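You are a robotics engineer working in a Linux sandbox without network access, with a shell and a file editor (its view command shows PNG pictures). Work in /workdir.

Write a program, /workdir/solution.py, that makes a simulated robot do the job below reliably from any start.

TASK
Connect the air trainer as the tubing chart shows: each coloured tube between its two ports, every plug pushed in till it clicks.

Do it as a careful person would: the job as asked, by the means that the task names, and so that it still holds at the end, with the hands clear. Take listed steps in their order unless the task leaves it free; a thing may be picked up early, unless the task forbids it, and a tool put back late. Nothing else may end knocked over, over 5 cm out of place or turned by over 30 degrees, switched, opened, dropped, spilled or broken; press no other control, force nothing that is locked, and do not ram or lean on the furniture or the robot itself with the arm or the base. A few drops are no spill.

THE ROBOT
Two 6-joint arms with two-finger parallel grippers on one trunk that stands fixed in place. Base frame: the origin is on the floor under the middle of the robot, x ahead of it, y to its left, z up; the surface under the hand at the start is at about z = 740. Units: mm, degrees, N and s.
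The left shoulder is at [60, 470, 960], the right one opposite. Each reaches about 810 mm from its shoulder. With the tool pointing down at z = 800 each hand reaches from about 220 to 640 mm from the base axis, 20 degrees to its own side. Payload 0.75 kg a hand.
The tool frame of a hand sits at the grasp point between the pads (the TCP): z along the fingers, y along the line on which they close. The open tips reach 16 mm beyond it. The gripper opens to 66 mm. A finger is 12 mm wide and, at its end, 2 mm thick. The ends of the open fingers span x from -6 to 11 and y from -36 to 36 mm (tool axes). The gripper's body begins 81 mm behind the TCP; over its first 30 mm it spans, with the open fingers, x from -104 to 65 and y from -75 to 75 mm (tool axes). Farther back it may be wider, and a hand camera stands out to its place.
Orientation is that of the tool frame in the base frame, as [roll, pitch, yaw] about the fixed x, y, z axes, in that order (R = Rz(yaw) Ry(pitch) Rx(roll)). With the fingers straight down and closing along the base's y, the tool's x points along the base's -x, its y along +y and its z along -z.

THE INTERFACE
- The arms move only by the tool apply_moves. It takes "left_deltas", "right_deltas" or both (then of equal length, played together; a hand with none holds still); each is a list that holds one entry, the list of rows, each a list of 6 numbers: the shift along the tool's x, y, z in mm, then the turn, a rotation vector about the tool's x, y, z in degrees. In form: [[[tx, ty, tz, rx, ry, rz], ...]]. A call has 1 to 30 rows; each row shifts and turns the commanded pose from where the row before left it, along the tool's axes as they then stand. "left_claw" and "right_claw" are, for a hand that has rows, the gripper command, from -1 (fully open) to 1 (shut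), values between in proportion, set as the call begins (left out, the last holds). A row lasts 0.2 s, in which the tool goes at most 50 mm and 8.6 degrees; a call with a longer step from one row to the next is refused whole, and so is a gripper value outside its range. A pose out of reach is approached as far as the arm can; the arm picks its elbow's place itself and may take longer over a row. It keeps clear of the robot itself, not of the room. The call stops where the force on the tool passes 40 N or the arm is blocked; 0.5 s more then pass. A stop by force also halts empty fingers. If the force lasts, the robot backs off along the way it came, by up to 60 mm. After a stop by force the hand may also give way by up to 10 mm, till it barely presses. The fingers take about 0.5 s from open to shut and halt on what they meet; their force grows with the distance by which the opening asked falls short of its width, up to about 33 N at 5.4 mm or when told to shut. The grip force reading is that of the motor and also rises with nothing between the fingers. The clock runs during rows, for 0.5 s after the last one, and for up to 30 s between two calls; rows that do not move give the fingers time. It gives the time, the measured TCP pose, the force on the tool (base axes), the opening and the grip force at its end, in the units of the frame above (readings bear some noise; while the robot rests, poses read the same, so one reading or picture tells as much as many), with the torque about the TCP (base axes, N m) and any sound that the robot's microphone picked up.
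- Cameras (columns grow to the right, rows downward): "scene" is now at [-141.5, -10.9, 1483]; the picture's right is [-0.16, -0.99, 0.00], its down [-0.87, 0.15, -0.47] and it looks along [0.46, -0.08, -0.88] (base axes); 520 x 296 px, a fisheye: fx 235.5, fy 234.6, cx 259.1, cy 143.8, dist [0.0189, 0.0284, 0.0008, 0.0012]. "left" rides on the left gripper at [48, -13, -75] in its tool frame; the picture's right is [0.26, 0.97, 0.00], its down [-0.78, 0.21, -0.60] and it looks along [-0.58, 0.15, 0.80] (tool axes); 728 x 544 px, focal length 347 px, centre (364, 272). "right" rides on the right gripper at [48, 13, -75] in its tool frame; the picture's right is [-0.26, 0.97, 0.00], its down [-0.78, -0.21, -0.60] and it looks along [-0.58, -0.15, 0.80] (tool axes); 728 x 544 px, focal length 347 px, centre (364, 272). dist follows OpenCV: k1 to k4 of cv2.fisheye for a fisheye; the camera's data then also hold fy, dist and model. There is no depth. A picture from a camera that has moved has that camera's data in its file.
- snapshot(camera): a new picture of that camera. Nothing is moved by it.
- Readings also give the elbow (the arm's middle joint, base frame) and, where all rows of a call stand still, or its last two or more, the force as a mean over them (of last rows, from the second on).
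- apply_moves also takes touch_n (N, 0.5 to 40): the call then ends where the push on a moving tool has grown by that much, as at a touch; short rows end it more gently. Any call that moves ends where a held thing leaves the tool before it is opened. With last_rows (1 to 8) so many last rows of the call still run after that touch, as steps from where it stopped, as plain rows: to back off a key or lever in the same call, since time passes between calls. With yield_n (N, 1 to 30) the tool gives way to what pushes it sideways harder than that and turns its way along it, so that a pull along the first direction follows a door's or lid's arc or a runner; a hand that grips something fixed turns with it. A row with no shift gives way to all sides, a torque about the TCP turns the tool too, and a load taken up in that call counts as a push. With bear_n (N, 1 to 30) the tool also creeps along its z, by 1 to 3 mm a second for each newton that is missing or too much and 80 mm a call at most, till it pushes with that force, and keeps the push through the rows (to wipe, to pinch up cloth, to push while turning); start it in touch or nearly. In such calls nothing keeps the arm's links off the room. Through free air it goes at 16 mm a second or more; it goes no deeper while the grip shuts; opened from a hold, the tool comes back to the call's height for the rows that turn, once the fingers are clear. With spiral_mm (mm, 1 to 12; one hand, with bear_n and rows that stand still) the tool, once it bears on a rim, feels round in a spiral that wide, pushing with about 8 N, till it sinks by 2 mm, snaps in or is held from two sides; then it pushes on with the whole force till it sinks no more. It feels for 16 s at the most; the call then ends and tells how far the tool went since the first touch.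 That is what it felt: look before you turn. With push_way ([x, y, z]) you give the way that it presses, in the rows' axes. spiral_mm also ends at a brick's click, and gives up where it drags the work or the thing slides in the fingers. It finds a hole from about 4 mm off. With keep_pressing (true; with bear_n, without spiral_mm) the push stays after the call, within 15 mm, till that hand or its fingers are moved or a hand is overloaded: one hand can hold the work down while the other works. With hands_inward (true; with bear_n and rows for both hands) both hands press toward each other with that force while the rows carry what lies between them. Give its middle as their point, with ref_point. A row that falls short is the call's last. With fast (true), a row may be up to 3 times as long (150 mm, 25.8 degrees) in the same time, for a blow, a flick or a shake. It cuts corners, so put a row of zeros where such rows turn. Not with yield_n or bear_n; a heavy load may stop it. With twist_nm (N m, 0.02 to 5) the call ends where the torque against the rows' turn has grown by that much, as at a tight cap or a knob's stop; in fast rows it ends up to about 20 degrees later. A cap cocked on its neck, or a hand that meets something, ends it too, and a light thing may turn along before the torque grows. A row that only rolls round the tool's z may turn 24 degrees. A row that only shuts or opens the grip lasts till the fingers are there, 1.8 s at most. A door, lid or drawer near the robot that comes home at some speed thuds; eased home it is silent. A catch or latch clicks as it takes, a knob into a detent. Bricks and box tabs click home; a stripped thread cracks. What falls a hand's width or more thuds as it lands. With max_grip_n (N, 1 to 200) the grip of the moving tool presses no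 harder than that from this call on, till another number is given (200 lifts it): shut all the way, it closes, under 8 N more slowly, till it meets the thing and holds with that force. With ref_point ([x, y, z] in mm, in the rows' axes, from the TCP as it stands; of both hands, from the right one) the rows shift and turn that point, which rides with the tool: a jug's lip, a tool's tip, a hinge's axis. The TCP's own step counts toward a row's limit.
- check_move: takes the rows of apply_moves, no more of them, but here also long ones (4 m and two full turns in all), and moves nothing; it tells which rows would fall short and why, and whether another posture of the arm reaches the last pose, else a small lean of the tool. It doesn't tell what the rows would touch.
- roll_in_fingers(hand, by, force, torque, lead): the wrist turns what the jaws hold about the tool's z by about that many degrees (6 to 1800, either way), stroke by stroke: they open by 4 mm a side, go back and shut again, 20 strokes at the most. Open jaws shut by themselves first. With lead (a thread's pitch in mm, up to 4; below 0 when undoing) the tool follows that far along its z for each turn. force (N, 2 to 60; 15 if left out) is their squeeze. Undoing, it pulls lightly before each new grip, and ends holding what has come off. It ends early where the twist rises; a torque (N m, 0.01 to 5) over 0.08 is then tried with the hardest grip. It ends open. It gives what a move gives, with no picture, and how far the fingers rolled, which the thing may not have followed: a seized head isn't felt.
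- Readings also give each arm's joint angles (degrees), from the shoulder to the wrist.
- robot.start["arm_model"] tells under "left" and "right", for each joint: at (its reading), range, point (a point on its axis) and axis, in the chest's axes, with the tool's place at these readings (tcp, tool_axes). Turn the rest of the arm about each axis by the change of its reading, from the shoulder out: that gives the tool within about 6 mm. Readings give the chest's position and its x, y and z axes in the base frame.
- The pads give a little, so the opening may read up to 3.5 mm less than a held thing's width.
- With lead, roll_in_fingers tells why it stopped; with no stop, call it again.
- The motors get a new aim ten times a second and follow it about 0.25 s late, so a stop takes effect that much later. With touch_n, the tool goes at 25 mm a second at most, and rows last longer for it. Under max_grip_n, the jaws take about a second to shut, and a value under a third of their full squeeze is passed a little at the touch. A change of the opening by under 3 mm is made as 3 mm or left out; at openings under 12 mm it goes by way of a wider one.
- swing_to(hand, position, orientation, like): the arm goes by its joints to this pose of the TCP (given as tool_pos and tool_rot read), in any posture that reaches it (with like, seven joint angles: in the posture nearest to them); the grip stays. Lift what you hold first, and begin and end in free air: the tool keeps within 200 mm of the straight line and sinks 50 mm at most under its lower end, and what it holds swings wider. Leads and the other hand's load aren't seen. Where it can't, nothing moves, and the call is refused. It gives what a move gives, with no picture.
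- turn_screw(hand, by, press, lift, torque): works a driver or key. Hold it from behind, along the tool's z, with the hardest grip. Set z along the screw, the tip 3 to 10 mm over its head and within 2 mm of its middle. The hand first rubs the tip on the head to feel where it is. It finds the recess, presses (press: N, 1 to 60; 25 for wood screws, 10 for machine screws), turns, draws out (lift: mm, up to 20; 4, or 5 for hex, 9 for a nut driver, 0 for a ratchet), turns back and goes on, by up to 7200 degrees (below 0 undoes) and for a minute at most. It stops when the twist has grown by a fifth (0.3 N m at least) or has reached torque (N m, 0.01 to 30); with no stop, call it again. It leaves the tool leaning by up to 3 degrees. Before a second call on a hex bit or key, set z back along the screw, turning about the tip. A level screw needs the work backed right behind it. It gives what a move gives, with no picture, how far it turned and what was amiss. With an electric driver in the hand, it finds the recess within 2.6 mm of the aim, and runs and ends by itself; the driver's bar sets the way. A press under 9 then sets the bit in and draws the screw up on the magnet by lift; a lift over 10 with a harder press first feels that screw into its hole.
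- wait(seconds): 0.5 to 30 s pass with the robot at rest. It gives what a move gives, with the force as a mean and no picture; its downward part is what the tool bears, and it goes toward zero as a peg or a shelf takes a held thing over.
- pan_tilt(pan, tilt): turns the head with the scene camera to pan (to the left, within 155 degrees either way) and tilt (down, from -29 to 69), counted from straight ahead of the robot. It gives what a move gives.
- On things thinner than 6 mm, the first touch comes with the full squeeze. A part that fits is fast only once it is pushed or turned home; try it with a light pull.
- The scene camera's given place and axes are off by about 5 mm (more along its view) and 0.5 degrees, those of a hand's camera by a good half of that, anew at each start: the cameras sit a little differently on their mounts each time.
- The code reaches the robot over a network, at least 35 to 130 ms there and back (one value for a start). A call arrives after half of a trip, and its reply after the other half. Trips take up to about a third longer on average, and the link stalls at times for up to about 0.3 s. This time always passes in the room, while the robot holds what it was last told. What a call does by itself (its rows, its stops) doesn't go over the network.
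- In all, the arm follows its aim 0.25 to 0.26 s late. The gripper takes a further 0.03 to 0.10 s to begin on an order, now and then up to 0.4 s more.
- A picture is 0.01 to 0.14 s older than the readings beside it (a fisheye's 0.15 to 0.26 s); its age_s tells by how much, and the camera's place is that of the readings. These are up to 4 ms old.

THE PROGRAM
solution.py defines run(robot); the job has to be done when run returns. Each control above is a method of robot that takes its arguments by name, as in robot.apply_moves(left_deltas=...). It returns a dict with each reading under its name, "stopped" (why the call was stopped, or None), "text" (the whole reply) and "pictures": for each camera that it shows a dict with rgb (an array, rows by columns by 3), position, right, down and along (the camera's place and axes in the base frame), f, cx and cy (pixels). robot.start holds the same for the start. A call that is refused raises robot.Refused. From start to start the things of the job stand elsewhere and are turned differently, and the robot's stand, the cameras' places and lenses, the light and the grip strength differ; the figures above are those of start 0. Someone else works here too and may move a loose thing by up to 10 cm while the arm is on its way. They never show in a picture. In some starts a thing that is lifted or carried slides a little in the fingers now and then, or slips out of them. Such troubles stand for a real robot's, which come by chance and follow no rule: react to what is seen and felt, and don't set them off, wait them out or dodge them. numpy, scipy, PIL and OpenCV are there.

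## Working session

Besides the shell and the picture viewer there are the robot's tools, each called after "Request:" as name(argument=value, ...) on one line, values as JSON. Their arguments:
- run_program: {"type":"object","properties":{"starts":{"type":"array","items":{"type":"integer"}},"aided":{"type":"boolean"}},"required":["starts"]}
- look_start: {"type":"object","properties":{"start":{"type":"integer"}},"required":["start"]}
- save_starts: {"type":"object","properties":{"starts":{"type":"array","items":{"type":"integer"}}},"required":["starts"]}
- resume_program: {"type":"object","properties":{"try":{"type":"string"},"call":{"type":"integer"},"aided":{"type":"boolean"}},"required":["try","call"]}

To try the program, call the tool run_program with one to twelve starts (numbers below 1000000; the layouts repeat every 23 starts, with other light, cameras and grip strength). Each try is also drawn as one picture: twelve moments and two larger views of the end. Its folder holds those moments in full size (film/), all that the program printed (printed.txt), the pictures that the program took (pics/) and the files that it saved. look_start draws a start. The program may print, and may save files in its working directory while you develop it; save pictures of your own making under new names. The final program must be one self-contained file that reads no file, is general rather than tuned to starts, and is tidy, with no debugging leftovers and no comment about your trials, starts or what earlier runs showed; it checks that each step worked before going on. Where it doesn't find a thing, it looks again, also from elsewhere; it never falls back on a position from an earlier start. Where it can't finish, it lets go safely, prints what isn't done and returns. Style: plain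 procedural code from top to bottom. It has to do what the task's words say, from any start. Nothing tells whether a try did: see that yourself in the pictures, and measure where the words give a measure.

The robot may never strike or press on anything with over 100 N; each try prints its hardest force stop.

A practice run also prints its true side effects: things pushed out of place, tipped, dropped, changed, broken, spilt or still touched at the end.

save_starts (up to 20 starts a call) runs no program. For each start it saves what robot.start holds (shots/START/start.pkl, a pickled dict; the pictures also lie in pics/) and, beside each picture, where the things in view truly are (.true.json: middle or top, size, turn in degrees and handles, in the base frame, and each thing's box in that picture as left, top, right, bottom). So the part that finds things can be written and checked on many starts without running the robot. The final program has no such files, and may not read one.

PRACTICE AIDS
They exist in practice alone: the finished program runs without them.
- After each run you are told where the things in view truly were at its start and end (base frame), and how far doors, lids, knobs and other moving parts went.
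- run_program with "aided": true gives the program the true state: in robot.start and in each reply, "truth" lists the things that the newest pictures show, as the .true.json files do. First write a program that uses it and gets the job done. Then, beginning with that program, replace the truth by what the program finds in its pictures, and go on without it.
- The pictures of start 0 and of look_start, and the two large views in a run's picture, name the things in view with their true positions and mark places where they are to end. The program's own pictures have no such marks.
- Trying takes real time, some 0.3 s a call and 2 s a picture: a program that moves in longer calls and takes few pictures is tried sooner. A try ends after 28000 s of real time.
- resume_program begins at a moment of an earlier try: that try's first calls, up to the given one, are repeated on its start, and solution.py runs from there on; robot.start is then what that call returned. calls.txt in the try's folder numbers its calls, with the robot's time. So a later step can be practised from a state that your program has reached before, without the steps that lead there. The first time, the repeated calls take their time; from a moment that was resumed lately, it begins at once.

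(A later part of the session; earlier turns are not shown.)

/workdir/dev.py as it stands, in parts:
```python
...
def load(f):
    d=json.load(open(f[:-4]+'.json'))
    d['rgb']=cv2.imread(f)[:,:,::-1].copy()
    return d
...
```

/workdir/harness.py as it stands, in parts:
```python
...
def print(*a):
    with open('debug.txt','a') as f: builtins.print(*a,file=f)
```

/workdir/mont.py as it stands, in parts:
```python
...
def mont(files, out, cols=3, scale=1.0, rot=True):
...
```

```bash
cd /workdir && cat src/f_plan.py src/h_job.py
```

```text
# ---------------------------------------------------------------- choosing what to do

def grip_for(tilt):
    """Where a plug taken off the table at this tilt lies in the tool's frame."""
    depth = 15.5 - (6.2 - 5.5 * abs(np.sin(tilt * DEGREE))) / np.cos(tilt * DEGREE)
    return np.array([2.5, 0.0, depth]), tool_turn(0, tilt).T


def tilt_of(grip):
    return np.arcsin(grip[1][2, 0]) / DEGREE


def level(plug):
    return plug[0], turn(0, 0, heading_of(plug))


def hand_points():
    """Points on the surface of the half-open fingers and the gripper's body."""
    fingers = [(x, y * (14 + 0.6 * back), 15.5 - back) for back in range(0, 97, 12) for y in (-1, -0.5, 0.5, 1)
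               for x in (-1.9 - 0.35 * back, 8 + 0.28 * back)]
    around = np.arange(0, 360, 30) * DEGREE
    return np.array(fingers + [(85 * np.cos(a) - 20, 75 * np.sin(a), z) for a in around for z in (-81, -111)])


HAND_POINTS = hand_points()


def trunk_gap(job, hand, tool):
    """How far a hand at this true pose stays off the trunk, also by the readings that the robot goes by."""
    gap = place(tool, HAND_POINTS)[:, 0].min() - TRUNK_FRONT
    angles = posture(job, hand, tool) if 0 < gap < 30 else None
    if angles is None:
        return gap
    read = chain(job[hand], angles - job["errors"][ERRORS_OF[hand]][:6])[0]
    return min(gap, place(read, HAND_POINTS)[:, 0].min() - TRUNK_FRONT)


def pose_cost(job, hand, tool):
    """The strain of a tool pose; infinite where the hand would touch the robot's trunk or the trainer."""
    cost = strain(job, hand, tool)
    if cost == np.inf or trunk_gap(job, hand, tool) < 0:
        return np.inf
    x, y, z = place(compose(invert(trainer_pose(job["errors"])), tool), HAND_POINTS).T
    inside = (x > -6) & (z < -28) | (x > -2) & (z < 12) | (x > 6) & (z < 40) | (x > 18) & (z < 70)
    return np.inf if np.any(inside & (y > -540) & (y < 215)) else cost


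def meets_plug(job, tool):
    """Whether a hand that comes down to this pose would meet a plug that stands in its port."""
    x, y, z = place(compose(invert(trainer_pose(job["errors"])), tool), HAND_POINTS).T
    low = y[(x > SEATED - NIPPLE_END + FERRULE_END - 4) & (z < PLUG_RADIUS + 5)]
    return np.any(np.abs(low[:, None] - PORT_Y[list(job["filled"])]) < PLUG_RADIUS + 6)


def holding_cost(job, hand, plug, grip):
    tool = compose(plug, invert(grip))
    return pose_cost(job, hand, tool) + 0.3 * strain(job, hand, shifted(tool, z=60))


def taking_cost(job, hand, plug, grip):
    return np.inf if meets_plug(job, compose(plug, invert(grip))) else holding_cost(job, hand, plug, grip)


def pinching_cost(job, hand, tool):
    return np.inf if meets_plug(job, tool) else pose_cost(job, hand, tool)


def wrist_turn(job, hand, first, last):
    """How far the tool turns about the vertical as the joints take it from one pose to another."""
    spins = []
    for tool in (first, last):
        x, y, _ = tool[0] - HAND_LENGTH * tool[1][:, 2] - job[hand]["shoulder"]
        swing = np.arctan2(y, x) / DEGREE
        spins.append(swing + wrap(heading_of(tool) + 180 - swing))
    return spins[1] - spins[0]


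def colour_of(port):
    return next(colour for colour in CHART if port in CHART[colour])


def side_of_port(port):
    return 1 if port == CHART[colour_of(port)][0] else -1


def unwound(heading, port):
    """A tube end's heading, counted so that turning it back to zero leaves no loop in the tube."""
    return wrap(heading - 60 * side_of_port(port)) + 60 * side_of_port(port)


def best_roll(job, hand, port, grip):
    """The cost of pushing a plug held like this into a port, and the best roll about its axis for that."""
    tilt = tilt_of(grip)
    if not -3 < tilt < 44:
        return np.inf, 0
    costs = [(holding_cost(job, hand, at_port(job, port, 14, roll), grip)
              + 0.3 * strain(job, hand, compose(at_port(job, port, -50, roll), invert(grip))) + (roll / 14) ** 2, roll)
             for roll in (0, 10, -10, 20, -20)]
    cost, roll = min(costs)
    return cost + ((tilt - 21) / 8) ** 2, roll


def known_covered(job, plug):
    return any(np.linalg.norm((plug[0] - spot)[:2]) < 7 for spot in job["covered"])


def direct_ways(job, plug, port):
    """The ways, each as (cost, hand, tilt), to take a plug from the table straight to its port."""
    ways = []
    for hand, tilt in itertools.product(HANDS, TILTS):
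        grip = grip_for(tilt)
        cost = taking_cost(job, hand, plug, grip) + best_roll(job, hand, port, grip)[0]
        turned = wrist_turn(job, hand, *(compose(pose, invert(grip)) for pose in (plug, at_port(job, port, 0, 0))))
        if cost < np.inf and abs(turned + unwound(heading_of(plug), port)) < 120:
            ways.append((cost + 3 * job["failures"].count((port, hand, tilt)), hand, tilt))
    return ways


def pair_up(job, colour, plugs):
    """Each loose plug with its port. The one that leads as the tube goes to its ports comes first."""
    ports, points = open_ports(job, colour), port_points(job["errors"])
    if len(plugs) < len(ports):
        ports = [ports[int(plugs[0][0][1] > points[ports, 1].mean()) - 1]]
    pairs = list(zip(sorted(plugs, key=lambda plug: -plug[0][1]), ports))
    return pairs if sum(points[port, 1] - plug[0][1] for plug, port in pairs) > 0 else pairs[::-1]


def lies_badly(job, colour, pairs):
    """Whether a short tube had better be laid out afresh before its first plug is taken."""
    if len(pairs) < 2 or TUBE_LENGTH[colour] > LONGEST_LIFTED:
        return False
    stretch = np.linalg.norm(port_points(job["errors"])[pairs[0][1]] - pairs[1][0][0])
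    return stretch > TUBE_LENGTH[colour] + 20 or not all(direct_ways(job, *pair) for pair in pairs)


# ---------------------------------------------------------------- choosing how to shift a tube

FINGERTIPS = np.vstack([finger_corners(10, side)[:4] for side in (1, -1)])
LEANS = sorted(itertools.product(range(-40, 41, 10), range(-30, 31, 10)), key=lambda lean: np.hypot(*lean))


def pinch_pose(job, hand, point, heading, height):
    """The cost and the easiest pose of a hand that pinches a tube of this heading so high over a point."""
    best = np.inf, None
    for tilt, roll in LEANS:
        cost = (tilt / 20) ** 2 + (roll / (10 if height < 5 else 20)) ** 2
        if cost < best[0]:
            rotation = tool_turn(heading, tilt, roll)
            tips = FINGERTIPS @ rotation.T
            tool = np.r_[point[:2] - tips.mean(axis=0)[:2], table_height(job) + height - tips[:, 2].min()], rotation
            best = min(best, (cost + pinching_cost(job, hand, tool), tool), key=lambda each: each[0])
    return best


def place_cost(job, colour, view, path, step):
    """How much speaks against pinching a traced tube at this step: trainer, trunk, other tubes, failed tries."""
    point, failures = path[step][0], job["failures"].count((colour, step // 5))
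    if point[0] > trainer_pose(job["errors"])[0][0] - 45 or failures > 1:
        return np.inf
    hidden = colour_share(view, colour, point[None, None]).item() < 0.4
    cramped = max(0.0, TRUNK_FRONT + 30 - point[0])
    return 60 * clutter(view, colour, point, 12, 12) + 10 * hidden + 0.7 * cramped + 4 * failures


def pinches_at(job, path, step, cost):
    """The ways to pinch a traced tube at this step, for each hand and way round of its fingers."""
    pinches = []
    for hand, flip in itertools.product(HANDS, (0, 180)) if cost < np.inf else ():
        heading = heading_of(path[step]) + flip
        ease, tool = pinch_pose(job, hand, path[step][0], heading, 0)
        if tool is not None:
            pinches.append({"cost": cost + ease, "hand": hand, "flip": flip, "heading": heading, "tool": tool,
                            "step": step, "stretch": path[step - 4:step + 5]})
    return pinches


def lifting_pinches(job, colour, view, path, port, last_crossing):
    """The best places to lift a tube that was traced from a loose plug.

    A short loose tube is taken by its middle, so that it hangs as a U; otherwise a tube is taken near the plug,
    and past the last step where it goes under another tube, through which it would else be threaded."""
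    length = TUBE_LENGTH[colour]
    liftable = length <= LONGEST_LIFTED and len(open_ports(job, colour)) == 2
    pinches = []
    for step in range(10, len(path) - 4, 2):
        along, heading = 4.0 * step, heading_of(path[step])
        whole = liftable and abs(along - length / 2) < 30
        if whole:
            cost, hang, turned = abs(along - length / 2) / 8, max(along, length - along), wrap(180 - 2 * heading) / 2
        else:
            cost, hang = 12 * liftable + abs(along - 65) / 15 if along < 130 else np.inf, along
            turned = 45 * side_of_port(port) - unwound(heading + 180, port)
            cost += AWKWARD * (step < last_crossing)
        pinches += [dict(pinch, whole=whole, turned=turned, hang=hang + NIPPLE_END - FERRULE_END)
                    for pinch in pinches_at(job, path, step, cost + place_cost(job, colour, view, path, step))]
    pinches.sort(key=lambda pinch: -pinch["cost"])
    return list({(pinch["hand"], pinch["flip"], pinch["whole"]): pinch for pinch in pinches}.values())


def laying_points(pinch, landing, port):
    """Where the fingertips go, each as (x, y, height), to set a hanging plug on a landing and draw it flat."""
    way = 0.0 if pinch["whole"] else 45 * side_of_port(port) * DEGREE
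    run = 0.92 * pinch["hang"] if pinch["whole"] else pinch["hang"] + 8
    first = np.r_[landing[:2], pinch["hang"] - 10]
    last = np.array([landing[0] - run * np.cos(way), landing[1] - run * np.sin(way), 10.0])
    return np.vstack([first + 55 * UP, np.linspace(first, last, 5)])


def landings(job, colour, pinch, port):
    """The places, each with its cost, on which a pinched tube's plug can be set down on the way to its port."""
    ports, front = port_points(job["errors"]), trainer_pose(job["errors"])[0][0]
    target = ports[list(CHART[colour]) if pinch["whole"] else [port], 1].mean()
    fixed = [place(plug, [FERRULE_END, 0, 0]) - table_height(job) * UP for plug in seated_plugs(job, colour)]
    slack = TUBE_LENGTH[colour] - 4 * pinch["step"] - 25
    places = []
    for back, aside in itertools.product((85, 70, 125, 165), sorted(range(-400, 401, 20), key=abs)):
        landing = np.array([front - back, target + aside, table_height(job)])
        cost = abs(aside) / 25 + abs(back - 85) / 20
        points = laying_points(pinch, landing, port)[[0, -1]]
        if cost > min([each[0] for each in places], default=np.inf) + 6 or points[1, 0] < NEAREST_LAID or any(
                np.linalg.norm(points - end, axis=1).max() > slack for end in fixed):
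            continue
        for point in points:
            ease, tool = pinch_pose(job, pinch["hand"], point, pinch["heading"] + pinch["turned"], point[2])
            cost += 0.3 * ease
        if cost < np.inf and abs(wrist_turn(job, pinch["hand"], pinch["tool"], tool) - pinch["turned"]) < 120:
            places.append((cost, landing))
    return sorted(places, key=lambda each: each[0])


# ---------------------------------------------------------------- the job

def connect(job, colour, plug, port, hand, tilt):
    """Take a plug from the table and push it into its port. Tells whether it clicked; the hand ends empty."""
    grip = pick_up(job, hand, colour, plug, grip_for(tilt))
    if grip is None:
        print('   FAILED stuck')  # DEBUG
        return False
    job["plugs"][colour] = [note for note in job["plugs"][colour] if note["plug"] is not plug]
    cost, roll = best_roll(job, hand, port, grip)
    if cost == np.inf or not carry(job, hand, at_port(job, port, -55, roll), grip):
        set_aside(job, hand)
        print('   FAILED stuck')  # DEBUG
        return False
    if not plug_in(job, hand, colour, port, grip, roll):
        set_aside(job, hand)
        check_ports(job, [port])
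        print('   FAILED missed')  # DEBUG
        return False
    job["filled"].add(port)
    let_go(job, hand)
    return True


def free_tube(job, colour, pairs):
    """Move a tube whose plugs can't be taken as they lie, by the gentlest means first. Tells if there was one."""
    dragging = job["tries"][colour][-2:] != ["dragged", "dragged"]
    return (dragging and any(known_covered(job, plug) and draw_clear(job, colour, plug) for plug, _ in pairs)
            or any(shift_tube(job, colour, *pair, AWKWARD) for pair in pairs)
            or dragging and draw_out(job, colour)
            or any(shift_tube(job, colour, *pair) for pair in pairs))


def advance(job, colour):
    """Take one loose plug of a tube to its port, or lay the tube so that it can be. Tells if there was a way."""
    save(job, 'c%d' % job['robot'].n)  # DEBUG
    plugs, tries = find_loose(job, colour), job["tries"][colour]
    if not plugs:
        print(colour, 'NOT FOUND')  # DEBUG
        return draw_out(job, colour)
    pairs = pair_up(job, colour, plugs)
    ways = sorted([(known_covered(job, pair[0]), cost + 20 * rank, *pair, hand, tilt) for rank, pair in enumerate(pairs)
                   for cost, hand, tilt in direct_ways(job, *pair)], key=lambda way: way[:2])
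    print(colour, 'call', job["robot"].n, [(p[0].round(), round(heading_of(p)), port) for p, port in pairs], [(w[0], round(w[1], 1), *w[3:]) for w in ways[:1]])  # DEBUG
    if not ways or ways[0][0] or tries[-2:] == ["failed", "failed"]:
        if free_tube(job, colour, pairs):
            return True
    elif tries.count("shifted") < 3 and lies_badly(job, colour, pairs):
        if any(shift_tube(job, colour, *pair) for pair in pairs):
            return True
    if ways:
        _, _, plug, port, hand, tilt = ways[0]
        job["failures"].append((port, hand, tilt))
        tries.append("connected" if connect(job, colour, plug, port, hand, tilt) else "failed")
    return bool(ways)


def plug_depth(job, view, port):
    """How deep a view shows the right plug in a port: zero if the port is bare, None if the view doesn't tell."""
    colour = colour_of(port)
    fits = [fit_plug(job, view, colour, at_port(job, port, depth, 0), (15, 1, 1, 15, 2, 2), (6, 4, 3, 3, 3))
            for depth in (SEATED, 11.5, 8.5, 5.5, 2.5)]
    plug, match, visible = max(fits, key=lambda fit: fit[1])
    tip = (place(plug, [NIPPLE_END, 0, 0]) - port_points(job["errors"])[port]) @ trainer_pose(job["errors"])[1]
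    if match > 0.6 and visible > 0.5 and tip[0] > 1 and np.hypot(*tip[1:]) < 4:
        return tip[0]
    plug = at_port(job, port, SEATED, 0)
    in_sight = visible_outline(job, view, plug, False)[2] > 0.6
    return 0.0 if in_sight and overlap(view, colour, plug) < 0.2 else None


def see_depths(job, ports, height, aside):
    """How deep the plugs stand in some neighbouring ports, measured against the other plugs in the picture."""
    view = overlook(job, port_points(job["errors"])[[ports[0], ports[-1]]].mean(axis=0) + [-15, aside, 0], height)
    if view is None:
        return {}
    show(job, view, 'red', 'check')  # DEBUG
    around = [port for port in job["filled"] if PORT_Y[ports[-1]] - 90 < PORT_Y[port] < PORT_Y[ports[0]] + 90]
    depths = {port: plug_depth(job, view, port) for port in set(ports + around)}
    home = [depth for depth in depths.values() if depth and depth > 9]
    error = np.median(home) - SEATED if len(home) > 2 else 0.0
    print('   check', ports, {p: d and round(float(d), 1) for p, d in depths.items()})  # DEBUG
    return {port: depths[port] and max(depths[port] - error, 1.0) for port in ports if depths[port] is not None}


def push_again(job, port, depth):
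    """Take hold of a plug that stands part way in its port and push it home.

    One that is still latched goes home without a click, so it is put in afresh only at the second try."""
    colour, grip, again = colour_of(port), grip_for(TILTS[1]), port in job["unsure"]
    job["filled"].add(port)
    job["unsure"].add(port)
    (_, roll), hand = min((best_roll(job, hand, port, grip), hand) for hand in HANDS)
    tool = compose(at_port(job, port, depth, roll), invert(grip))
    travel(job, hand, shifted(tool, -40, 0, 90), shifted(tool, -10, 0, 45), opening=PICKING_WIDTH)
    reach_down(job, hand, tool)
    grip = measure_grip(job, hand, colour, look(job, hand), grip) if holds_plug(job, hand) else None
    if grip is not None and not push_home(job, hand, port, grip, roll) and again:
        draw_back(job, hand, port, grip, roll)
        job[hand]["load"] = colour
        if not plug_in(job, hand, colour, port, grip, roll):
            set_aside(job, hand)
            return
    let_go(job, hand)


def check_ports(job, ports):
    """Look whether these ports hold their plugs, again from elsewhere if in doubt, and push home what isn't."""
    depths = {}
    for height, aside in ((240.0, 0.0), (190.0, 25.0), (190.0, -25.0)):
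        left = [port for port in ports if 0 < depths.get(port, 1.0) < SHORT_OF_HOME]
        while left:
            near = [port for port in left if PORT_Y[left[0]] - PORT_Y[port] < 190]
            depths.update(see_depths(job, near, height, aside))
            left = left[len(near):]
    for port, depth in depths.items():
        if depth == 0:
            port in job["filled"] and print('   NOT SEATED', port, depth)  # DEBUG
            job["filled"].discard(port)
            job["unsure"].discard(port)
            job["hints"][colour_of(port)].append(at_port(job, port, -50, 0)[0])
        elif depth < SHORT_OF_HOME or port not in job["filled"]:
            print('   NOT SEATED', port, depth)  # DEBUG
            push_again(job, port, depth)
        else:
            job["unsure"].discard(port)


def clear_hands(job):
    """Lay down what a hand still holds and take both hands away."""
    for hand in HANDS:
        if job[hand]["load"] is not None:
            set_aside(job, hand)
        park(job, hand)


def attempt(job, step, *details):
    """Do one step of the job. If an arm can't go on with it, say so and clear the hands."""
    try:
        return step(job, *details)
    except (RuntimeError, job["robot"].Refused) as trouble:
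        print("Broke off a step:", trouble)
        clear_hands(job)
        return True


def missing(job):
    return [port for port in range(len(PORTS)) if port not in job["filled"] or port in job["unsure"]]


def connect_all(job):
    """Go through the tubes and check all ports, and again for what is still missing."""
    for _ in range(5):
        job["failures"] = []
        for colour in ORDER:
            for _ in range(9):
                if not open_ports(job, colour) or not attempt(job, advance, colour):
                    break
        save(job, 'c%d' % job['robot'].n)  # DEBUG
        attempt(job, check_ports, list(range(len(PORTS))))
        if not missing(job):
            return


def run(robot):
    job = new_job(robot)
    robot.job = job  # DEBUG
    try:
        get_bearings(job)
        print('trainer', trainer_pose(job['errors'])[0], job['errors'][3])  # DEBUG
        connect_all(job)
        clear_hands(job)
    except (RuntimeError, robot.Refused) as trouble:
        print("Had to give up:", trouble)
    for port in missing(job):
        print(f"Not done: the {colour_of(port)} tube has not clicked into {PORTS[port]}.")
    if not missing(job):
        print("All five tubes are connected.")
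```

```bash
cd /workdir && cat src/g_act.py
```

```text
# ---------------------------------------------------------------- taking, carrying and letting go

def reach_down(job, hand, tool):
    """Lower the open fingers to this pose, with care on the last stretch, and shut them."""
    move(job, hand, shifted(tool, z=30), shifted(tool, z=18), stride=15.0)
    for height in (7, 1, 0, 0):
        move(job, hand, shifted(tool, z=height), stride=10.0, free=height > 1)
        miss = difference(tool_pose(job, hand), tool)
        if height < 2 and miss[2] < 1.0 and np.linalg.norm(miss[:2]) < 2.5:
            break
    set_fingers(job, hand, 0)
    print('   shut', job[hand]["opening"], 'miss', miss)  # DEBUG


def haul(job, hand, poses):
    """Carry what is in the fingers through these poses, and back again if it snags. Tells whether it got there."""
    arm, passed = job[hand], [tool_pose(job, hand)]
    for pose in poses:
        through = move(job, hand, pose, stride=20.0)
        if arm["opening"] < 1.0:
            print('   LOST')  # DEBUG
            return False
        lag, force = np.linalg.norm(tool_pose(job, hand)[0] - pose[0]), np.linalg.norm(arm["force"])
        (lag > 7 or force > 10) and print('   haul', pose[0], 'lag %.1f' % lag, arm["force"])  # DEBUG
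        if not through or force > (10 if lag > 8 else 16):
            print('   SNAG')  # DEBUG
            move(job, hand, *passed[::-1], stride=20.0, free=False)
            return False
        passed.append(pose)
    return True


def let_go(job, hand):
    """Open the fingers a little and draw them away."""
    set_fingers(job, hand, max(job[hand]["opening"], 7) + 11)
    job[hand]["load"] = None
    tool = tool_pose(job, hand)
    back = -tool[1][:, 2] * [1, 1, 0]
    move(job, hand, shifted(tool, *(15 * UP + 15 * back)), shifted(tool, *(45 * UP + 25 * back)), stride=15.0)


def set_aside(job, hand):
    """Lay down whatever is in the fingers near where it is, clear of the ports."""
    colour, job[hand]["load"] = job[hand]["load"], None
    tool = tool_pose(job, hand)
    if job[hand]["opening"] > 1.0:
        tool = shifted(tool, x=min(0.0, trainer_pose(job["errors"])[0][0] - 85 - tool[0][0]))
        low = shifted(tool, z=table_height(job) + 5 - place(tool, FINGERTIPS)[:, 2].min())
        move(job, hand, tool, shifted(low, z=10), stride=15.0, free=False)
        move(job, hand, low, stride=8.0, free=False)
    let_go(job, hand)
    job["hints"][colour].insert(0, tool[0])


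# ---------------------------------------------------------------- shifting a tube

def tracings(job, colour, plug, height, length):
    """Look at a plug's tube from one place after another, and give each view with the tube as traced in it."""
    for back, aside, distance in TRACING_VIEWS:
        view = overlook(job, place(plug, [-back, aside, 0]), distance)
        if view is not None:
            show(job, view, colour, 'trace')  # DEBUG
            yield view, trace_tube(job, view, colour, plug, height, length)


def plan_shift(job, colour, plug, port, dearest):
    """Look at a tube and at where it should go. Returns the pinch and the landing, or None."""
    plans, last_crossing = [], 0
    for view, path in tracings(job, colour, plug, TUBE_RADIUS, 184):
        last_crossing = max([last_crossing, *crossings(view, colour, path)])
        for pinch in lifting_pinches(job, colour, view, path, port, last_crossing):
            places = landings(job, colour, pinch, port) if pinch["cost"] < dearest else None
            plans += [(pinch, places)] if places else []
        print('   traced', len(path), 'plans', len(plans), 'crossing', last_crossing)  # DEBUG
        if any(pinch["cost"] < 12 for pinch, _ in plans):
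            break
    if not plans:
        return None
    pinch, places = min(plans, key=lambda plan: plan[0]["cost"] + plan[1][0][0])
    view = overlook(job, places[0][1] - [30, 0, 0], 300.0)
    if view is not None:
        places = [(cost + 60 * clutter(view, colour, landing - [30, 0, 0], 30, 55 if pinch["whole"] else 25), landing)
                  for cost, landing in places]
    return pinch, min(places, key=lambda each: each[0])[1]


def pinch_tube(job, colour, pinch):
    """Look at the chosen place on a tube from both sides, and pinch it. Tells whether it is held."""
    hand, tool = pinch["hand"], pinch["tool"]
    aside = 20 * pinch["stretch"][0][1][:, 1]
    above = shifted(tool, x=max(0.0, abs(aside[0]) + 8 - trunk_gap(job, hand, tool)), z=75)
    job["failures"].append((colour, pinch["step"] // 5))
    travel(job, hand, shifted(above, *(25 * UP + aside)), shifted(above, *aside), opening=18)
    views = [look(job, hand)]
    show(job, views[-1], colour, 'pinch')  # DEBUG
    move(job, hand, shifted(above, *-aside), stride=20.0)
    views.append(look(job, hand))
    show(job, views[-1], colour, 'pinch')  # DEBUG
    found = locate_stretch(job, views, colour, pinch["stretch"])
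    print('   aside', found)  # DEBUG
    if found is None:
        return False
    shift, height = found
    tool = shifted(tool, *shift[:2], height - 7 if height > 12 else 0.0)
    if pinching_cost(job, hand, tool) == np.inf:
        return False
    move(job, hand, shifted(tool, z=45), stride=20.0)
    reach_down(job, hand, tool)
    if 1.0 < job[hand]["opening"] < 6.5:
        job[hand]["load"] = colour
        return True
    let_go(job, hand)
    return False


def fingertips(job, hand):
    """Where a hand's fingertips are, as (x, y, height over the table)."""
    return place(tool_pose(job, hand), FINGERTIPS).mean(axis=0) - table_height(job) * UP


def pinching_poses(job, pinch, way):
    """The poses that take a pinch along a way of (fingertips' place, share of its turn), as far as in reach."""
    poses = [pinch_pose(job, pinch["hand"], point, pinch["heading"] + share * pinch["turned"], point[2])[1]
             for point, share in way]
    return [pose for pose in poses if pose is not None]


def shift_tube(job, colour, plug, port, dearest=np.inf):
    """Lift a tube till its plug hangs free, and lay it out with the plug pointing at the trainer.

    It goes as near to the port as the hand reaches. Tells whether there was a way to try that."""
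    plan = plan_shift(job, colour, plug, port, dearest)
    if plan is None:
        return False
    job["tries"][colour].append("shifted")
    pinch, landing = plan
    hand = pinch["hand"]
    print('   shift', hand, 'whole' if pinch["whole"] else 'near', 4 * pinch["step"], pinch["stretch"][4][0], round(pinch["heading"]), round(pinch["turned"]), 'cost %.1f' % pinch["cost"], 'to', landing)  # DEBUG
    if not pinch_tube(job, colour, pinch):
        print('   FAILED pinch')  # DEBUG
        return True
    top, *laying = laying_points(pinch, landing, port)
    low = fingertips(job, hand) + 33 * UP
    high = low if seated_plugs(job, colour) else np.array([max(low[0], 290.0), low[1], max(low[2], top[2])])
    shares = np.linspace(0, 1, 2 + int(np.linalg.norm(top - high) / 80 + abs(pinch["turned"]) / 60))
    way = [(point, 0.0) for point in np.linspace(low, high, 1 + int((high[2] - low[2]) / 55), endpoint=False)]
    way += [(high + share * (top - high), share) for share in shares]
    job["plugs"][colour] = []
    if haul(job, hand, pinching_poses(job, pinch, way)):
        move(job, hand, *pinching_poses(job, pinch, [(point, 1.0) for point in laying]), stride=12.0, free=False)
        job["hints"][colour].insert(0, landing - [40, 0, 0])
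        job["failures"].pop()
    else:
        print('   FAILED shift')  # DEBUG
        job["hints"][colour].insert(0, fingertips(job, hand))
    let_go(job, hand)
    return True


def drags_at(job, path, step, cost, goal):
    """The ways to pinch a traced tube at this step and drag that place low over the table to a goal."""
    goal = np.array([max(goal[0], NEAREST_LAID), goal[1], 15.0])
    drags = [dict(pinch, goal=goal, turned=0.0) for pinch in pinches_at(job, path, step, cost)]
    for drag in drags:
        drag["cost"] += pinch_pose(job, drag["hand"], goal, drag["heading"], goal[2])[0]
    return [drag for drag in drags if drag["cost"] < np.inf]


def drag_tube(job, colour, drags):
    """Do the easiest of these drags. Tells whether there was one to try."""
    if not drags:
        return False
    drag = min(drags, key=lambda each: each["cost"])
    hand = drag["hand"]
    job["tries"][colour].append("dragged")
    print('   draw', hand, 4 * drag["step"], drag["stretch"][4][0], round(drag["heading"]), 'cost %.1f' % drag["cost"], 'to', drag["goal"])  # DEBUG
    if pinch_tube(job, colour, drag):
        start = fingertips(job, hand) + 12 * UP
        points = np.linspace(start, drag["goal"], 2 + int(np.linalg.norm(drag["goal"] - start) / 20))
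        if haul(job, hand, pinching_poses(job, drag, [(point, 0.0) for point in points])):
            job["failures"].pop()
        job["hints"][colour].insert(0, fingertips(job, hand) + [40, 0, 0])
        let_go(job, hand)
    return True


def draw_clear(job, colour, plug):
    """Pinch a tube close behind its plug and draw the plug backwards from under what hangs over it."""
    for view, path in tracings(job, colour, plug, TUBE_RADIUS, 80):
        drags = []
        for step in range(4, len(path) - 4, 2):
            cost = place_cost(job, colour, view, path, step) + step / 3
            drags += drags_at(job, path, step, cost, place(path[step], [45, 0, 0]) - [20, 0, 0])
        if drag_tube(job, colour, [drag for drag in drags if drag["cost"] < AWKWARD]):
            return True
    return False


def draw_out(job, colour):
    """Follow a tube from its seated end as far as it lies open, pinch it there and draw it away from the trainer.

    That brings out a loose plug that is hidden or cornered."""
    drags = []
    for plug in seated_plugs(job, colour):
        for view, path in tracings(job, colour, plug, PORT_HEIGHT / 2, TUBE_LENGTH[colour] - 40):
            crossed = crossings(view, colour, path)
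            for step in range(24, len(path) - 4, 3):
                cost = place_cost(job, colour, view, path, step) + 25 * np.sum(crossed <= step) - step / 2
                drags += drags_at(job, path, step, cost, place(plug, [FERRULE_END + 40 - 4 * step, 0, 0]))
    return drag_tube(job, colour, drags)


# ---------------------------------------------------------------- handling a plug

def holds_plug(job, hand):
    return 12.0 < job[hand]["opening"] < 16.8


def measure_grip(job, hand, colour, view, grip):
    """Where the plug lies in the fingers, which may have let it slide. None if it isn't seen there."""
    tool = true_tool(job, hand, view["angles"])
    best = 0.0, None
    for pitch, along in ((0, 0), (0, 6), (0, -6), (20, 0), (-20, 0), (40, 0), (-40, 0), (0, -12)):
        plug = compose(compose(tool, grip), (np.array([along, 0.0, 0.0]), turn(0, pitch, 0)))
        plug, match, _ = fit_plug(job, view, colour, plug, (5, 0.5, 4, 3, 10, 1.5), (14, 10, 6, 4, 3, 3), held=True)
        best = max(best, (match, compose(invert(tool), plug)), key=lambda each: each[0])
        if match > 0.8:
            break
    return best[1] if best[0] > 0.6 else None


def side_step(job, view, plug):
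    """How far to one side of a plug the open fingers must stand to come down between it and its neighbours."""
    others = [place(invert(plug), other[0]) for colour in CHART if open_ports(job, colour)
              for other, _ in find_plugs(job, view, colour)]
    return sum((aside - np.sign(aside) * PICKING_WIDTH) / 2 for along, aside, _ in others
               if abs(along) < 20 and PLUGS_APART < abs(aside) < PICKING_WIDTH)


def sight_plug(job, hand, colour, plug, grip):
    """Bring the open fingers over a plug and look at it from there. Returns its pose and the view, or None."""
    for _ in range(3):
        tool = compose(plug, invert(grip))
        if taking_cost(job, hand, plug, grip) == np.inf:
            return None
        travel(job, hand, shifted(tool, z=90), shifted(tool, z=48), opening=PICKING_WIDTH)
        view = look(job, hand)
        show(job, view, colour, 'pick')  # DEBUG
        seen = [each for each, _ in find_plugs(job, view, colour)]
        fitted, match, _ = fit_plug(job, view, colour, plug, (6, 6, 3, 5, 6, 10), (12, 8, 6, 4, 3, 3))
        seen += [fitted] if match > 0.6 else []
        if not seen:
            return None
        found = level(min(seen, key=lambda each: np.linalg.norm(each[0] - plug[0])))
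        change, plug = difference(found, plug), found
        print('   pick', hand, plug[0], round(heading_of(plug)), 'change', change, 'match %.2f' % match)  # DEBUG
        if np.linalg.norm(change[:2]) < 8 and abs(change[5]) < 10:
            break
        if np.linalg.norm(change[:2]) > 25 or abs(change[5]) > 30:
            return None
    if (cover(view, colour, plug) > 0.05 or under_own_tube(view, colour, plug)) and not known_covered(job, plug):
        print('   COVERED')  # DEBUG
        job["covered"].append(plug[0])
        return None
    return plug, view


def pick_up(job, hand, colour, plug, grip, deeper=0.0):
    """Take a plug off the table, drawing its nipple back from under whatever may lie on it.

    One that sits too near the fingertips to bear the push is laid down and taken once more, so much deeper.
    Returns where it lies in the fingers, or None if it isn't held."""
    sighted = sight_plug(job, hand, colour, plug, grip)
    if sighted is None:
        return None
    plug, view = sighted
    height = table_height(job) + np.clip(plug[0][2] - table_height(job) - 1.5, PLUG_RADIUS, 16) - deeper
    aside = side_step(job, view, plug) * plug[1][:2, 1]
    aside.any() and print('   SIDESTEP', aside)  # DEBUG
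    tool = shifted(compose(plug, invert(grip)), *aside, height - plug[0][2])
    reach_down(job, hand, tool)
    if not holds_plug(job, hand):
        let_go(job, hand)
        return None
    job[hand]["load"] = colour
    back = shifted(tool, *(-24 * plug[1][:, 0]))
    tool = back if pose_cost(job, hand, back) < np.inf else tool
    move(job, hand, shifted(tool, z=5), shifted(tool, z=25), stride=12.0)
    view = look(job, hand)
    held = measure_grip(job, hand, colour, view, grip) if holds_plug(job, hand) else None
    show(job, view, colour, 'held')  # DEBUG
    held is not None and print('   grip', difference(compose(invert(grip), held), (np.zeros(3), np.eye(3))))  # DEBUG
    shallow = np.inf if held is None else -compose(invert(grip), held)[0][2]
    if held is not None and (shallow < 2.0 or deeper):
        return held
    move(job, hand, shifted(tool, z=2), stride=12.0, free=False)
    let_go(job, hand)
    held is not None and print('   RETAKE')  # DEBUG
    return None if held is None else pick_up(job, hand, colour, level(compose(tool, held)), grip, min(shallow, 3.0))


def carry(job, hand, goal, grip):
    """Carry the held plug low over the table to a pose."""
    start, height = compose(tool_pose(job, hand), grip), table_height(job) + 62
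    first, last = (joints_for(job, hand, compose((np.r_[pose[0][:2], height], pose[1]), invert(grip)))
                   for pose in (start, goal))
    poses = []
    for share in np.linspace(0, 1, 2 + int(np.linalg.norm(goal[0] - start[0]) / 50 + np.abs(last - first).max() / 40)):
        rotation = compose(true_tool(job, hand, first + share * (last - first)), grip)[1]
        poses.append(compose((np.r_[(start[0] + share * (goal[0] - start[0]))[:2], height], rotation), invert(grip)))
    return haul(job, hand, [pose for pose in poses if strain(job, hand, pose) < np.inf])


def tip_offset(job, hand, port, grip):
    """How deep the held plug's tip is in a port, and how far it is off the port's axis."""
    tip = place(compose(tool_pose(job, hand), grip), [NIPPLE_END, 0, 0])
    return (tip - port_points(job["errors"])[port]) @ trainer_pose(job["errors"])[1]


def pushing_aim(job, hand, plug, grip, force):
    """The joints' aim at which the soft arm, held up at this plug pose, puts this force on the plug's tip."""
    arm = job[hand]
    angles = joints_for(job, hand, compose(plug, invert(grip)))
    tool, axes, points = chain(arm, angles)
    give = twists(axes, points, place(compose(tool, grip), [NIPPLE_END, 0, 0]))[:3].T / DEGREE / STIFFNESS[:, None]
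    lead = give @ trainer_pose(job["errors"])[1] @ force
    lead += give[:, 1] * (np.clip(lead[0], -LONGEST_LEAD, LONGEST_LEAD) - lead[0]) / give[0, 1]
    return angles + lead + arm["drift"]


def sight_port(job, hand, colour, port, grip, roll):
    """Look at the held plug and its port together. Returns the grip as it is now, or None if it won't do."""
    for depth in (-38, -24):
        move(job, hand, compose(shifted(at_port(job, port, depth, roll), z=-4), invert(grip)), stride=12.0)
        view = look(job, hand)
        seen = measure_grip(job, hand, colour, view, grip) if holds_plug(job, hand) else None
        show(job, view, colour, 'line')  # DEBUG
        if seen is None or best_roll(job, hand, port, seen)[0] == np.inf:
            return None
        print('   line', depth, port in view["rings"], 'grip change', difference(compose(invert(grip), seen), (np.zeros(3), np.eye(3))), 'tip', tip_offset(job, hand, port, seen))  # DEBUG
        grip = seen
    return grip


def find_mouth(job, hand, port, grip, roll):
    """Set the plug's tip on the port and work it into the bore with light pushes to all sides."""
    for depth in (-14, -9, -5, -2.5, 2.5):
        if not move(job, hand, compose(at_port(job, port, depth, roll), invert(grip)), stride=8.0, free=depth < 0):
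            return False
        depth > -3 and print('   near', depth, tip_offset(job, hand, port, grip), job[hand]["force"])  # DEBUG
    for size in (2.0, 3.0, 4.0, 5.0, None):
        depth, *aside = tip_offset(job, hand, port, grip)
        if depth > 2.8 or np.hypot(*aside) > 4 or size is None:
            return depth > 2.8 and np.hypot(*aside) < 3
        inward = -np.array(aside) * (2.5 if depth < 1 else 1.0) / max(0.7, np.hypot(*aside))
        forces = [(push, *(inward + size * np.array(way))) for way in ((0, 1), (1, 0), (0, -1), (-1, 0))
                  for push in (7.0, 7.0, 2.5)] + [(6.0, 0.0, 0.0)] * 2
        plug = at_port(job, port, depth + 1, roll)
        if not send_aims(job, hand, [pushing_aim(job, hand, plug, grip, force) for force in forces]):
            return False
        print('   seek', size, tip_offset(job, hand, port, grip), job[hand]["force"])  # DEBUG


def push_home(job, hand, port, grip, roll):
    """Push straight along the port's axis, harder by steps and rocking a little if it binds, till it clicks."""
    arm, clicks = job[hand], job["clicks"]
    rocking = [(0, 0)] + [(size * pitch, size * yaw) for size in (1.5, 3.0, 4.5)
                          for pitch, yaw in ((1, 0), (-1, 0), (0, 0.6), (0, -0.6))]
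    force, trim, lean, stalls = 6.0, np.zeros(6), np.zeros(2), 0
    depth, *aside = tip_offset(job, hand, port, grip)
    mouth = shifted(at_port(job, port, NIPPLE_END, 0), 0.0, *aside)
    for _ in range(30):
        force = min(force + 4, 22.0 if depth > 6 else 11.0)
        rock = np.clip(lean + rocking[stalls], -5, 5)
        plug = compose(mouth, (np.zeros(3), turn(0, *rock)))
        plug = compose(plug, (np.array([depth + 1.5 - NIPPLE_END, 0.0, 0.0]), turn(roll, 0, 0)))
        stopped = not send_aims(job, hand, [pushing_aim(job, hand, plug, grip, (force, 0, 0)) + trim] * 2, 10.0)
        offset = tip_offset(job, hand, port, grip)
        print('   push', force, rock, offset, arm["force"], difference(compose(tool_pose(job, hand), grip), plug)[3:], job["clicks"] - clicks)  # DEBUG
        if stopped or job["clicks"] > clicks or not holds_plug(job, hand) or offset[0] > 22 or np.hypot(*offset[1:]) > 5:
            break
        reached = joints_for(job, hand, compose(shifted(plug, offset[0] - depth - 1.5), invert(grip)))
        trim = np.clip(trim + 0.4 * (reached - arm["angles"]), -1, 1)
        if offset[0] > depth + 0.6:
            lean, stalls = rock, 0
        elif force >= (18 if depth > 6 else 11):
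            stalls += 1
        if stalls == len(rocking):
            break
        depth = offset[0]
    send_aims(job, hand, [arm["angles"] + arm["drift"]], stride=20.0)
    return job["clicks"] > clicks and offset[0] > 11


def draw_back(job, hand, port, grip, roll):
    """Pull a plug that hasn't clicked straight out of its port again."""
    for force in (0, 3, 5, 7, 9, 12, 15, 18):
        depth = tip_offset(job, hand, port, grip)[0]
        if depth > 2.2:
            send_aims(job, hand, [pushing_aim(job, hand, at_port(job, port, depth - 4, roll), grip, (-force, 0, 0))], 10.0)
            print('   back', force, tip_offset(job, hand, port, grip), job[hand]["force"])  # DEBUG
    move(job, hand, compose(at_port(job, port, -25, roll), invert(grip)), stride=8.0, free=False)


def plug_in(job, hand, colour, port, grip, roll):
    """Line the held plug up with its port and push it home. Tells whether it clicked."""
    for _ in range(4):
        grip = sight_port(job, hand, colour, port, grip, roll)
        if grip is None:
            break
        if find_mouth(job, hand, port, grip, roll) and push_home(job, hand, port, grip, roll):
            return True
        draw_back(job, hand, port, grip, roll)
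    return False
```

```bash
cd /workdir && cat tmp/v3.py tmp/brief.sh mont.py && ls runs/044_start59 | head -30 && ls runs/044_start59/pics | tail -6 && sed -n 295,320p src/d_see.py
```

```text
import sys; sys.path.insert(0,'/workdir')
from lib import *; from harness import *; from mont import mont
import glob
# v3.py run cols scale n n n : upright montage of kept views
d=glob.glob('runs/%s/v'%sys.argv[1].replace('s','_start'))[0]
ims=[]
for a in sys.argv[4:]:
    fs=sorted(glob.glob(d+'/*.pkl'))
    fs=[f for f in fs if int(f.split('/')[-1][:4])>=int(a)][:1] if a.isdigit() else [f for f in fs if a in f.split('/')[-1]]
    for f in fs:
        j,v,t=load_view(f); im=v['rgb'].astype(np.uint8)[:,:,::-1].copy()
        cv2.putText(im,f.split('/')[-1][:-4]+' '+v['hand'],(5,30),0,1.0,(0,255,255),2); ims.append(im)
mont(ims,'tmp/m.png',int(sys.argv[2]),float(sys.argv[3]))
#!/bin/bash
grep -v "checkpoint\|   near\|   push\|   line\|   carry\|   seek\|snap\|   back\|^   check\|   grip\|None {'stops so far\|^   pick\|^   shut 1[34]" $1/debug.txt | sed 's/array//g; s/np.float64//g; s/  */ /g; s/\.,/,/g; s/\.\]/]/g; s/[()]//g' | cut -c1-130
import cv2, sys, numpy as np
def mont(files, out, cols=3, scale=1.0, rot=True):
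    ims=[]
    for f in files:
        im=cv2.imread(f) if isinstance(f,str) else f
        if rot and im.shape[:2]==(544,728): im=cv2.rotate(im,cv2.ROTATE_180)
        if scale!=1: im=cv2.resize(im,None,fx=scale,fy=scale,interpolation=cv2.INTER_AREA if scale<1 else cv2.INTER_CUBIC)
        im=im.copy()
        if isinstance(f,str): cv2.putText(im,f.split('/')[-1][:-4],(5,20),0,0.6,(0,255,255),2)
        ims.append(im)
    H=max(i.shape[0] for i in ims); W=max(i.shape[1] for i in ims)
    ims=[cv2.copyMakeBorder(i,0,H-i.shape[0],0,W-i.shape[1],0) for i in ims]
    while len(ims)%cols: ims.append(ims[0]*0)
    cv2.imwrite(out,np.vstack([np.hstack(ims[r:r+cols]) for r in range(0,len(ims),cols)]))
if __name__=='__main__':
    mont(sys.argv[4:],sys.argv[1],int(sys.argv[2]),float(sys.argv[3]))
c108.pkl
c145.pkl
c177.pkl
c220.pkl
c256.pkl
c292.pkl
c328.pkl
c360.pkl
c37.pkl
c393.pkl
c427.pkl
c458.pkl
c75.pkl
calls.txt
debug.txt
film
film.png
log.pkl
pics
printed.txt
solution.py
v
516_right.json
516_right.png
519_left.json
519_left.png
521_scene.json
521_scene.png
    return sample(colour_layers(view, colour)[2], project(view["lens"], view["camera"], points))


def colour_edges(view, colour, pixels, normals, reach):
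    """How far outwards from each pixel the colour ends; NaN where it doesn't end within reach."""
    offsets = np.arange(-reach - 3.5, reach + 3.6, 0.5)
    lines = pixels[:, None] + normals[:, None] * offsets[:, None]
    mask, strength = (sample(layer, lines, np.nan) for layer in colour_layers(view, colour)[:2])
    ends = (mask[:, 7:-8] >= 0.5) & (mask[:, 8:-7] < 0.5)
    nearest = np.where(ends, np.abs(offsets[7:-8]), np.inf).argmin(axis=1) + 7
    near = np.take_along_axis(strength, nearest[:, None] + np.arange(-7, 8), axis=1)
    inner, outer = near[:, :4].mean(axis=1), near[:, -3:].mean(axis=1)
    share = np.clip((near[:, 2:-2] - outer[:, None]) / np.maximum(inner - outer, 1)[:, None], -0.2, 1.2)
    edge = offsets[nearest - 5] - 0.25 + 0.5 * share.sum(axis=1)
    return np.where(ends.any(axis=1) & (inner - outer > 10), edge, np.nan)


def visible_outline(job, view, plug, held):
    """The points of a plug's outline that neither its metal ends nor the fingers hide, with normals."""
    lens, camera, mount = view["lens"], view["camera"], job[view["hand"]]["mount"]
    weights, normals = outline(project(lens, camera, place(plug, BODY)), 2.5)
    points = weights @ BODY
    pixels = project(lens, camera, place(plug, points))
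    hidden = np.any((pixels < 5) | (pixels > np.array(view["grey"].shape[::-1]) - 5), axis=1)
    ahead = (camera[0] - plug[0]) @ plug[1][:, 0]
    if abs(ahead) > BODY_END:
```

View /workdir/start0/pics/000_scene.png

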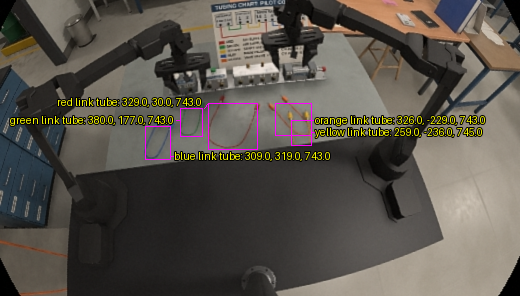

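```bash
cd /workdir && ls runs/044_start59/pics | head -24 && python3 -c "
from mont import mont
import glob
fs=sorted(glob.glob('runs/044_start59/pics/*.png'))[:12]
mont(fs,'tmp/m.png',4,0.5)
"; ls; ls shots | head -40
```

```text
000_left.json
000_left.png
000_right.json
000_right.png
000_scene.json
000_scene.png
003_left.json
003_left.png
006_left.json
006_left.png
008_left.json
008_left.png
010_left.json
010_left.png
013_left.json
013_left.png
015_left.json
015_left.png
019_left.json
019_left.png
021_left.json
021_left.png
026_right.json
026_right.png
__pycache__
ba1.py
ba2.py
ba3.py
base0.py
build.sh
dev.py
dev_solution.py
final.sh
final_solution.py
fing.py
fr1.py
harness.py
kin1.py
lib.py
mont.py
pics
runs
shots
solution.py
src
start0
summ.sh
tmp
0
1
10
11
12
13
14
15
16
17
18
19
2
20
21
22
23
24
3
4
5
6
7
8
9
```

View /workdir/tmp/m.png

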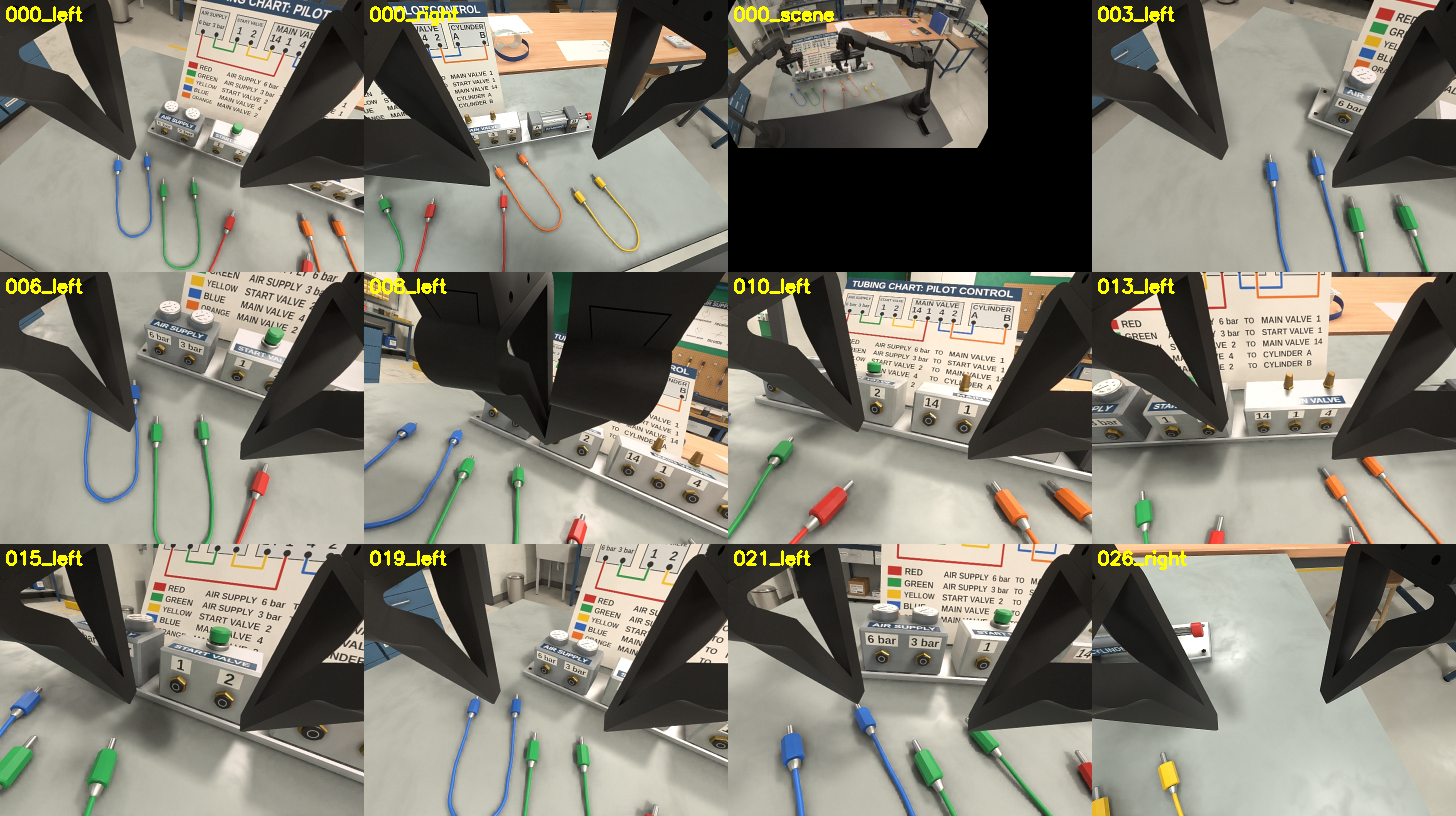

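```bash
cd /workdir && cat harness.py && python3 - <<'E'
import json,glob
for s in range(23):
    out={}
    for f in glob.glob(f'shots/{s}/pics/*.true.json'):
        t=json.load(open(f))
        if s==0 and 'scene' in f: print(json.dumps(t)[:1500])
        for th in (t if isinstance(t,list) else t.get('things',[])):
            out[th['name']]=th
    print(s,{k:(v.get('middle') or v.get('top'),v.get('turn')) for k,v in out.items() if 'tube' not in k and 'plug' not in k})
E
```

```text
import pickle, time, os, numpy as np
np.set_printoptions(precision=1, suppress=True, linewidth=200)
class Tap:
    """Counts the calls and keeps the replies, for looking at a try afterwards."""
    def __init__(s, robot, n=0):
        s.robot=robot; s.start=robot.start; s.Refused=robot.Refused; s.n=n; s.log=[]; s.truth={}; s.last=robot.start; s.t0=time.time()
    def __getattr__(s, name):
        f=getattr(s.robot,name)
        def call(**kw):
            r=f(**kw); s.n+=1
            s.log.append((s.n,name,kw,{k:v for k,v in r.items() if k!='pictures'}))
            if name=='snapshot': s.pic=r
            else: s.last=r
            if r.get('stopped') or r.get('heard'): print('  [call %d]'%s.n, (r.get('stopped') or '').split(';')[0][-60:], r.get('heard') or '')
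            return r
        return call
def save(job, name):
    j={k:v for k,v in job.items() if k!='robot'}
    j['n']=job['robot'].n
    pickle.dump(j,open(name+'.pkl','wb')); print('checkpoint',name,'at call',j['n'])
def restore(robot, path):
    j=pickle.load(open(path,'rb')); j['robot']=Tap(robot,j.pop('n'))
    j['plugs']={c:[e if isinstance(e,dict) else {'plug':e[0],'quality':e[1],'covered':False} for e in v] for c,v in j['plugs'].items()}
    j.setdefault('clicks',0); j.setdefault('failures',[])
    for h in ('left','right'): j[h]['shoulder']=j[h]['chest']+j[h]['points'][1]; j[h].setdefault('load',None)
    return j
def keep(job, view, name):
    v={k:x for k,x in view.items() if k not in('layers','hsv','grey')}; v['rgb']=v['rgb'].astype(np.uint8)
    j={k:x for k,x in job.items() if k not in('robot','sightings','views')}
    os.makedirs('v',exist_ok=True); pickle.dump((j,v,job['robot'].pic.get('truth')),open('v/%04d_%s.pkl'%(job['robot'].n,name),'wb'))
def load_view(path):
    j,v,t=pickle.load(open(path,'rb')); v['rgb']=v['rgb'].astype(np.float32); v['grey']=v['rgb'].mean(2); v['layers']={}; j.setdefault('sightings',[]); return j,v,t
def dump(job, name='log'):
    pickle.dump(job['robot'].log, open(name+'.pkl','wb'))
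def show(job, v, c, name):
    keep(job, v, name)
    if job['robot'].pic.get('truth'): print(name, job['robot'].n, [(t['centre'], t['yaw']+90, t['tilt']) for t in job['robot'].pic.get('truth',[]) if t['name']==c+' tube plug'])

import builtins
def print(*a):
    with open('debug.txt','a') as f: builtins.print(*a,file=f)
{"time_s": 0.0, "things": [{"name": "red link tube", "centre": [329.0, 30.0, 743.0], "corners": [[253.0, 5.0, 742.0], [392.0, -84.0, 747.0], [458.0, 50.0, 747.0], [297.0, 104.0, 742.0]], "top_z": 747.0, "box": [208, 103, 257, 149]}, {"name": "red tube plug", "centre": [478.0, 41.0, 747.0], "size": [15.0, 15.0, 49.0], "yaw": -116.0, "tilt": 90, "foot_top_z": [740.0, 755.0]}, {"name": "red tube plug", "centre": [412.0, -94.0, 747.0], "size": [15.0, 15.0, 49.0], "yaw": -116.0, "tilt": 90, "foot_top_z": [740.0, 755.0]}, {"name": "green link tube", "centre": [380.0, 177.0, 743.0], "corners": [[332.0, 165.0, 742.0], [437.0, 129.0, 747.0], [452.0, 196.0, 747.0], [344.0, 213.0, 742.0]], "top_z": 747.0, "box": [180, 108, 202, 136]}, {"name": "green tube plug", "centre": [474.0, 191.0, 747.0], "size": [15.0, 15.0, 49.0], "yaw": -103.0, "tilt": 90, "foot_top_z": [740.0, 755.0]}, {"name": "green tube plug", "centre": [459.0, 124.0, 747.0], "size": [15.0, 15.0, 49.0], "yaw": -102.0, "tilt": 90, "foot_top_z": [740.0, 755.0]}, {"name": "yellow link tube", "centre": [259.0, -236.0, 745.0], "corners": [[212.0, -249.0, 744.0], [322.0, -276.0, 748.0], [328.0, -210.0, 748.0], [216.0, -208.0, 742.0]], "top_z": 748.0, "box": [291, 120, 311, 145]}, {"name": "yellow tube plug", "centre": [351.0, -213.0, 748.0], "size": [15.0, 15.0, 49.0], "yaw": -97.0, "tilt": 89, "foot_top_z": [740.0, 756.0]}, {"name": "yellow tube plug", "centre": [344.0, -279.0, 748.0], "size": [15.0, 15.0,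 49.0], "yaw": -96.0, "
0 {'start valve button': (None, None)}
1 {}
2 {'start valve button': (None, None)}
3 {'start valve button': (None, None)}
4 {'start valve button': (None, None)}
5 {'start valve button': (None, None)}
6 {'start valve button': (None, None)}
7 {'start valve button': (None, None)}
8 {}
9 {'start valve button': (None, None)}
10 {'start valve button': (None, None), 'tubing chart': (None, None)}
11 {'start valve button': (None, None)}
12 {'start valve button': (None, None)}
13 {'start valve button': (None, None)}
14 {'start valve button': (None, None)}
15 {'start valve button': (None, None)}
16 {}
17 {'start valve button': (None, None), 'tubing chart': (None, None)}
18 {'start valve button': (None, None)}
19 {'start valve button': (None, None)}
20 {'start valve button': (None, None)}
21 {'start valve button': (None, None)}
22 {'start valve button': (None, None)}
```

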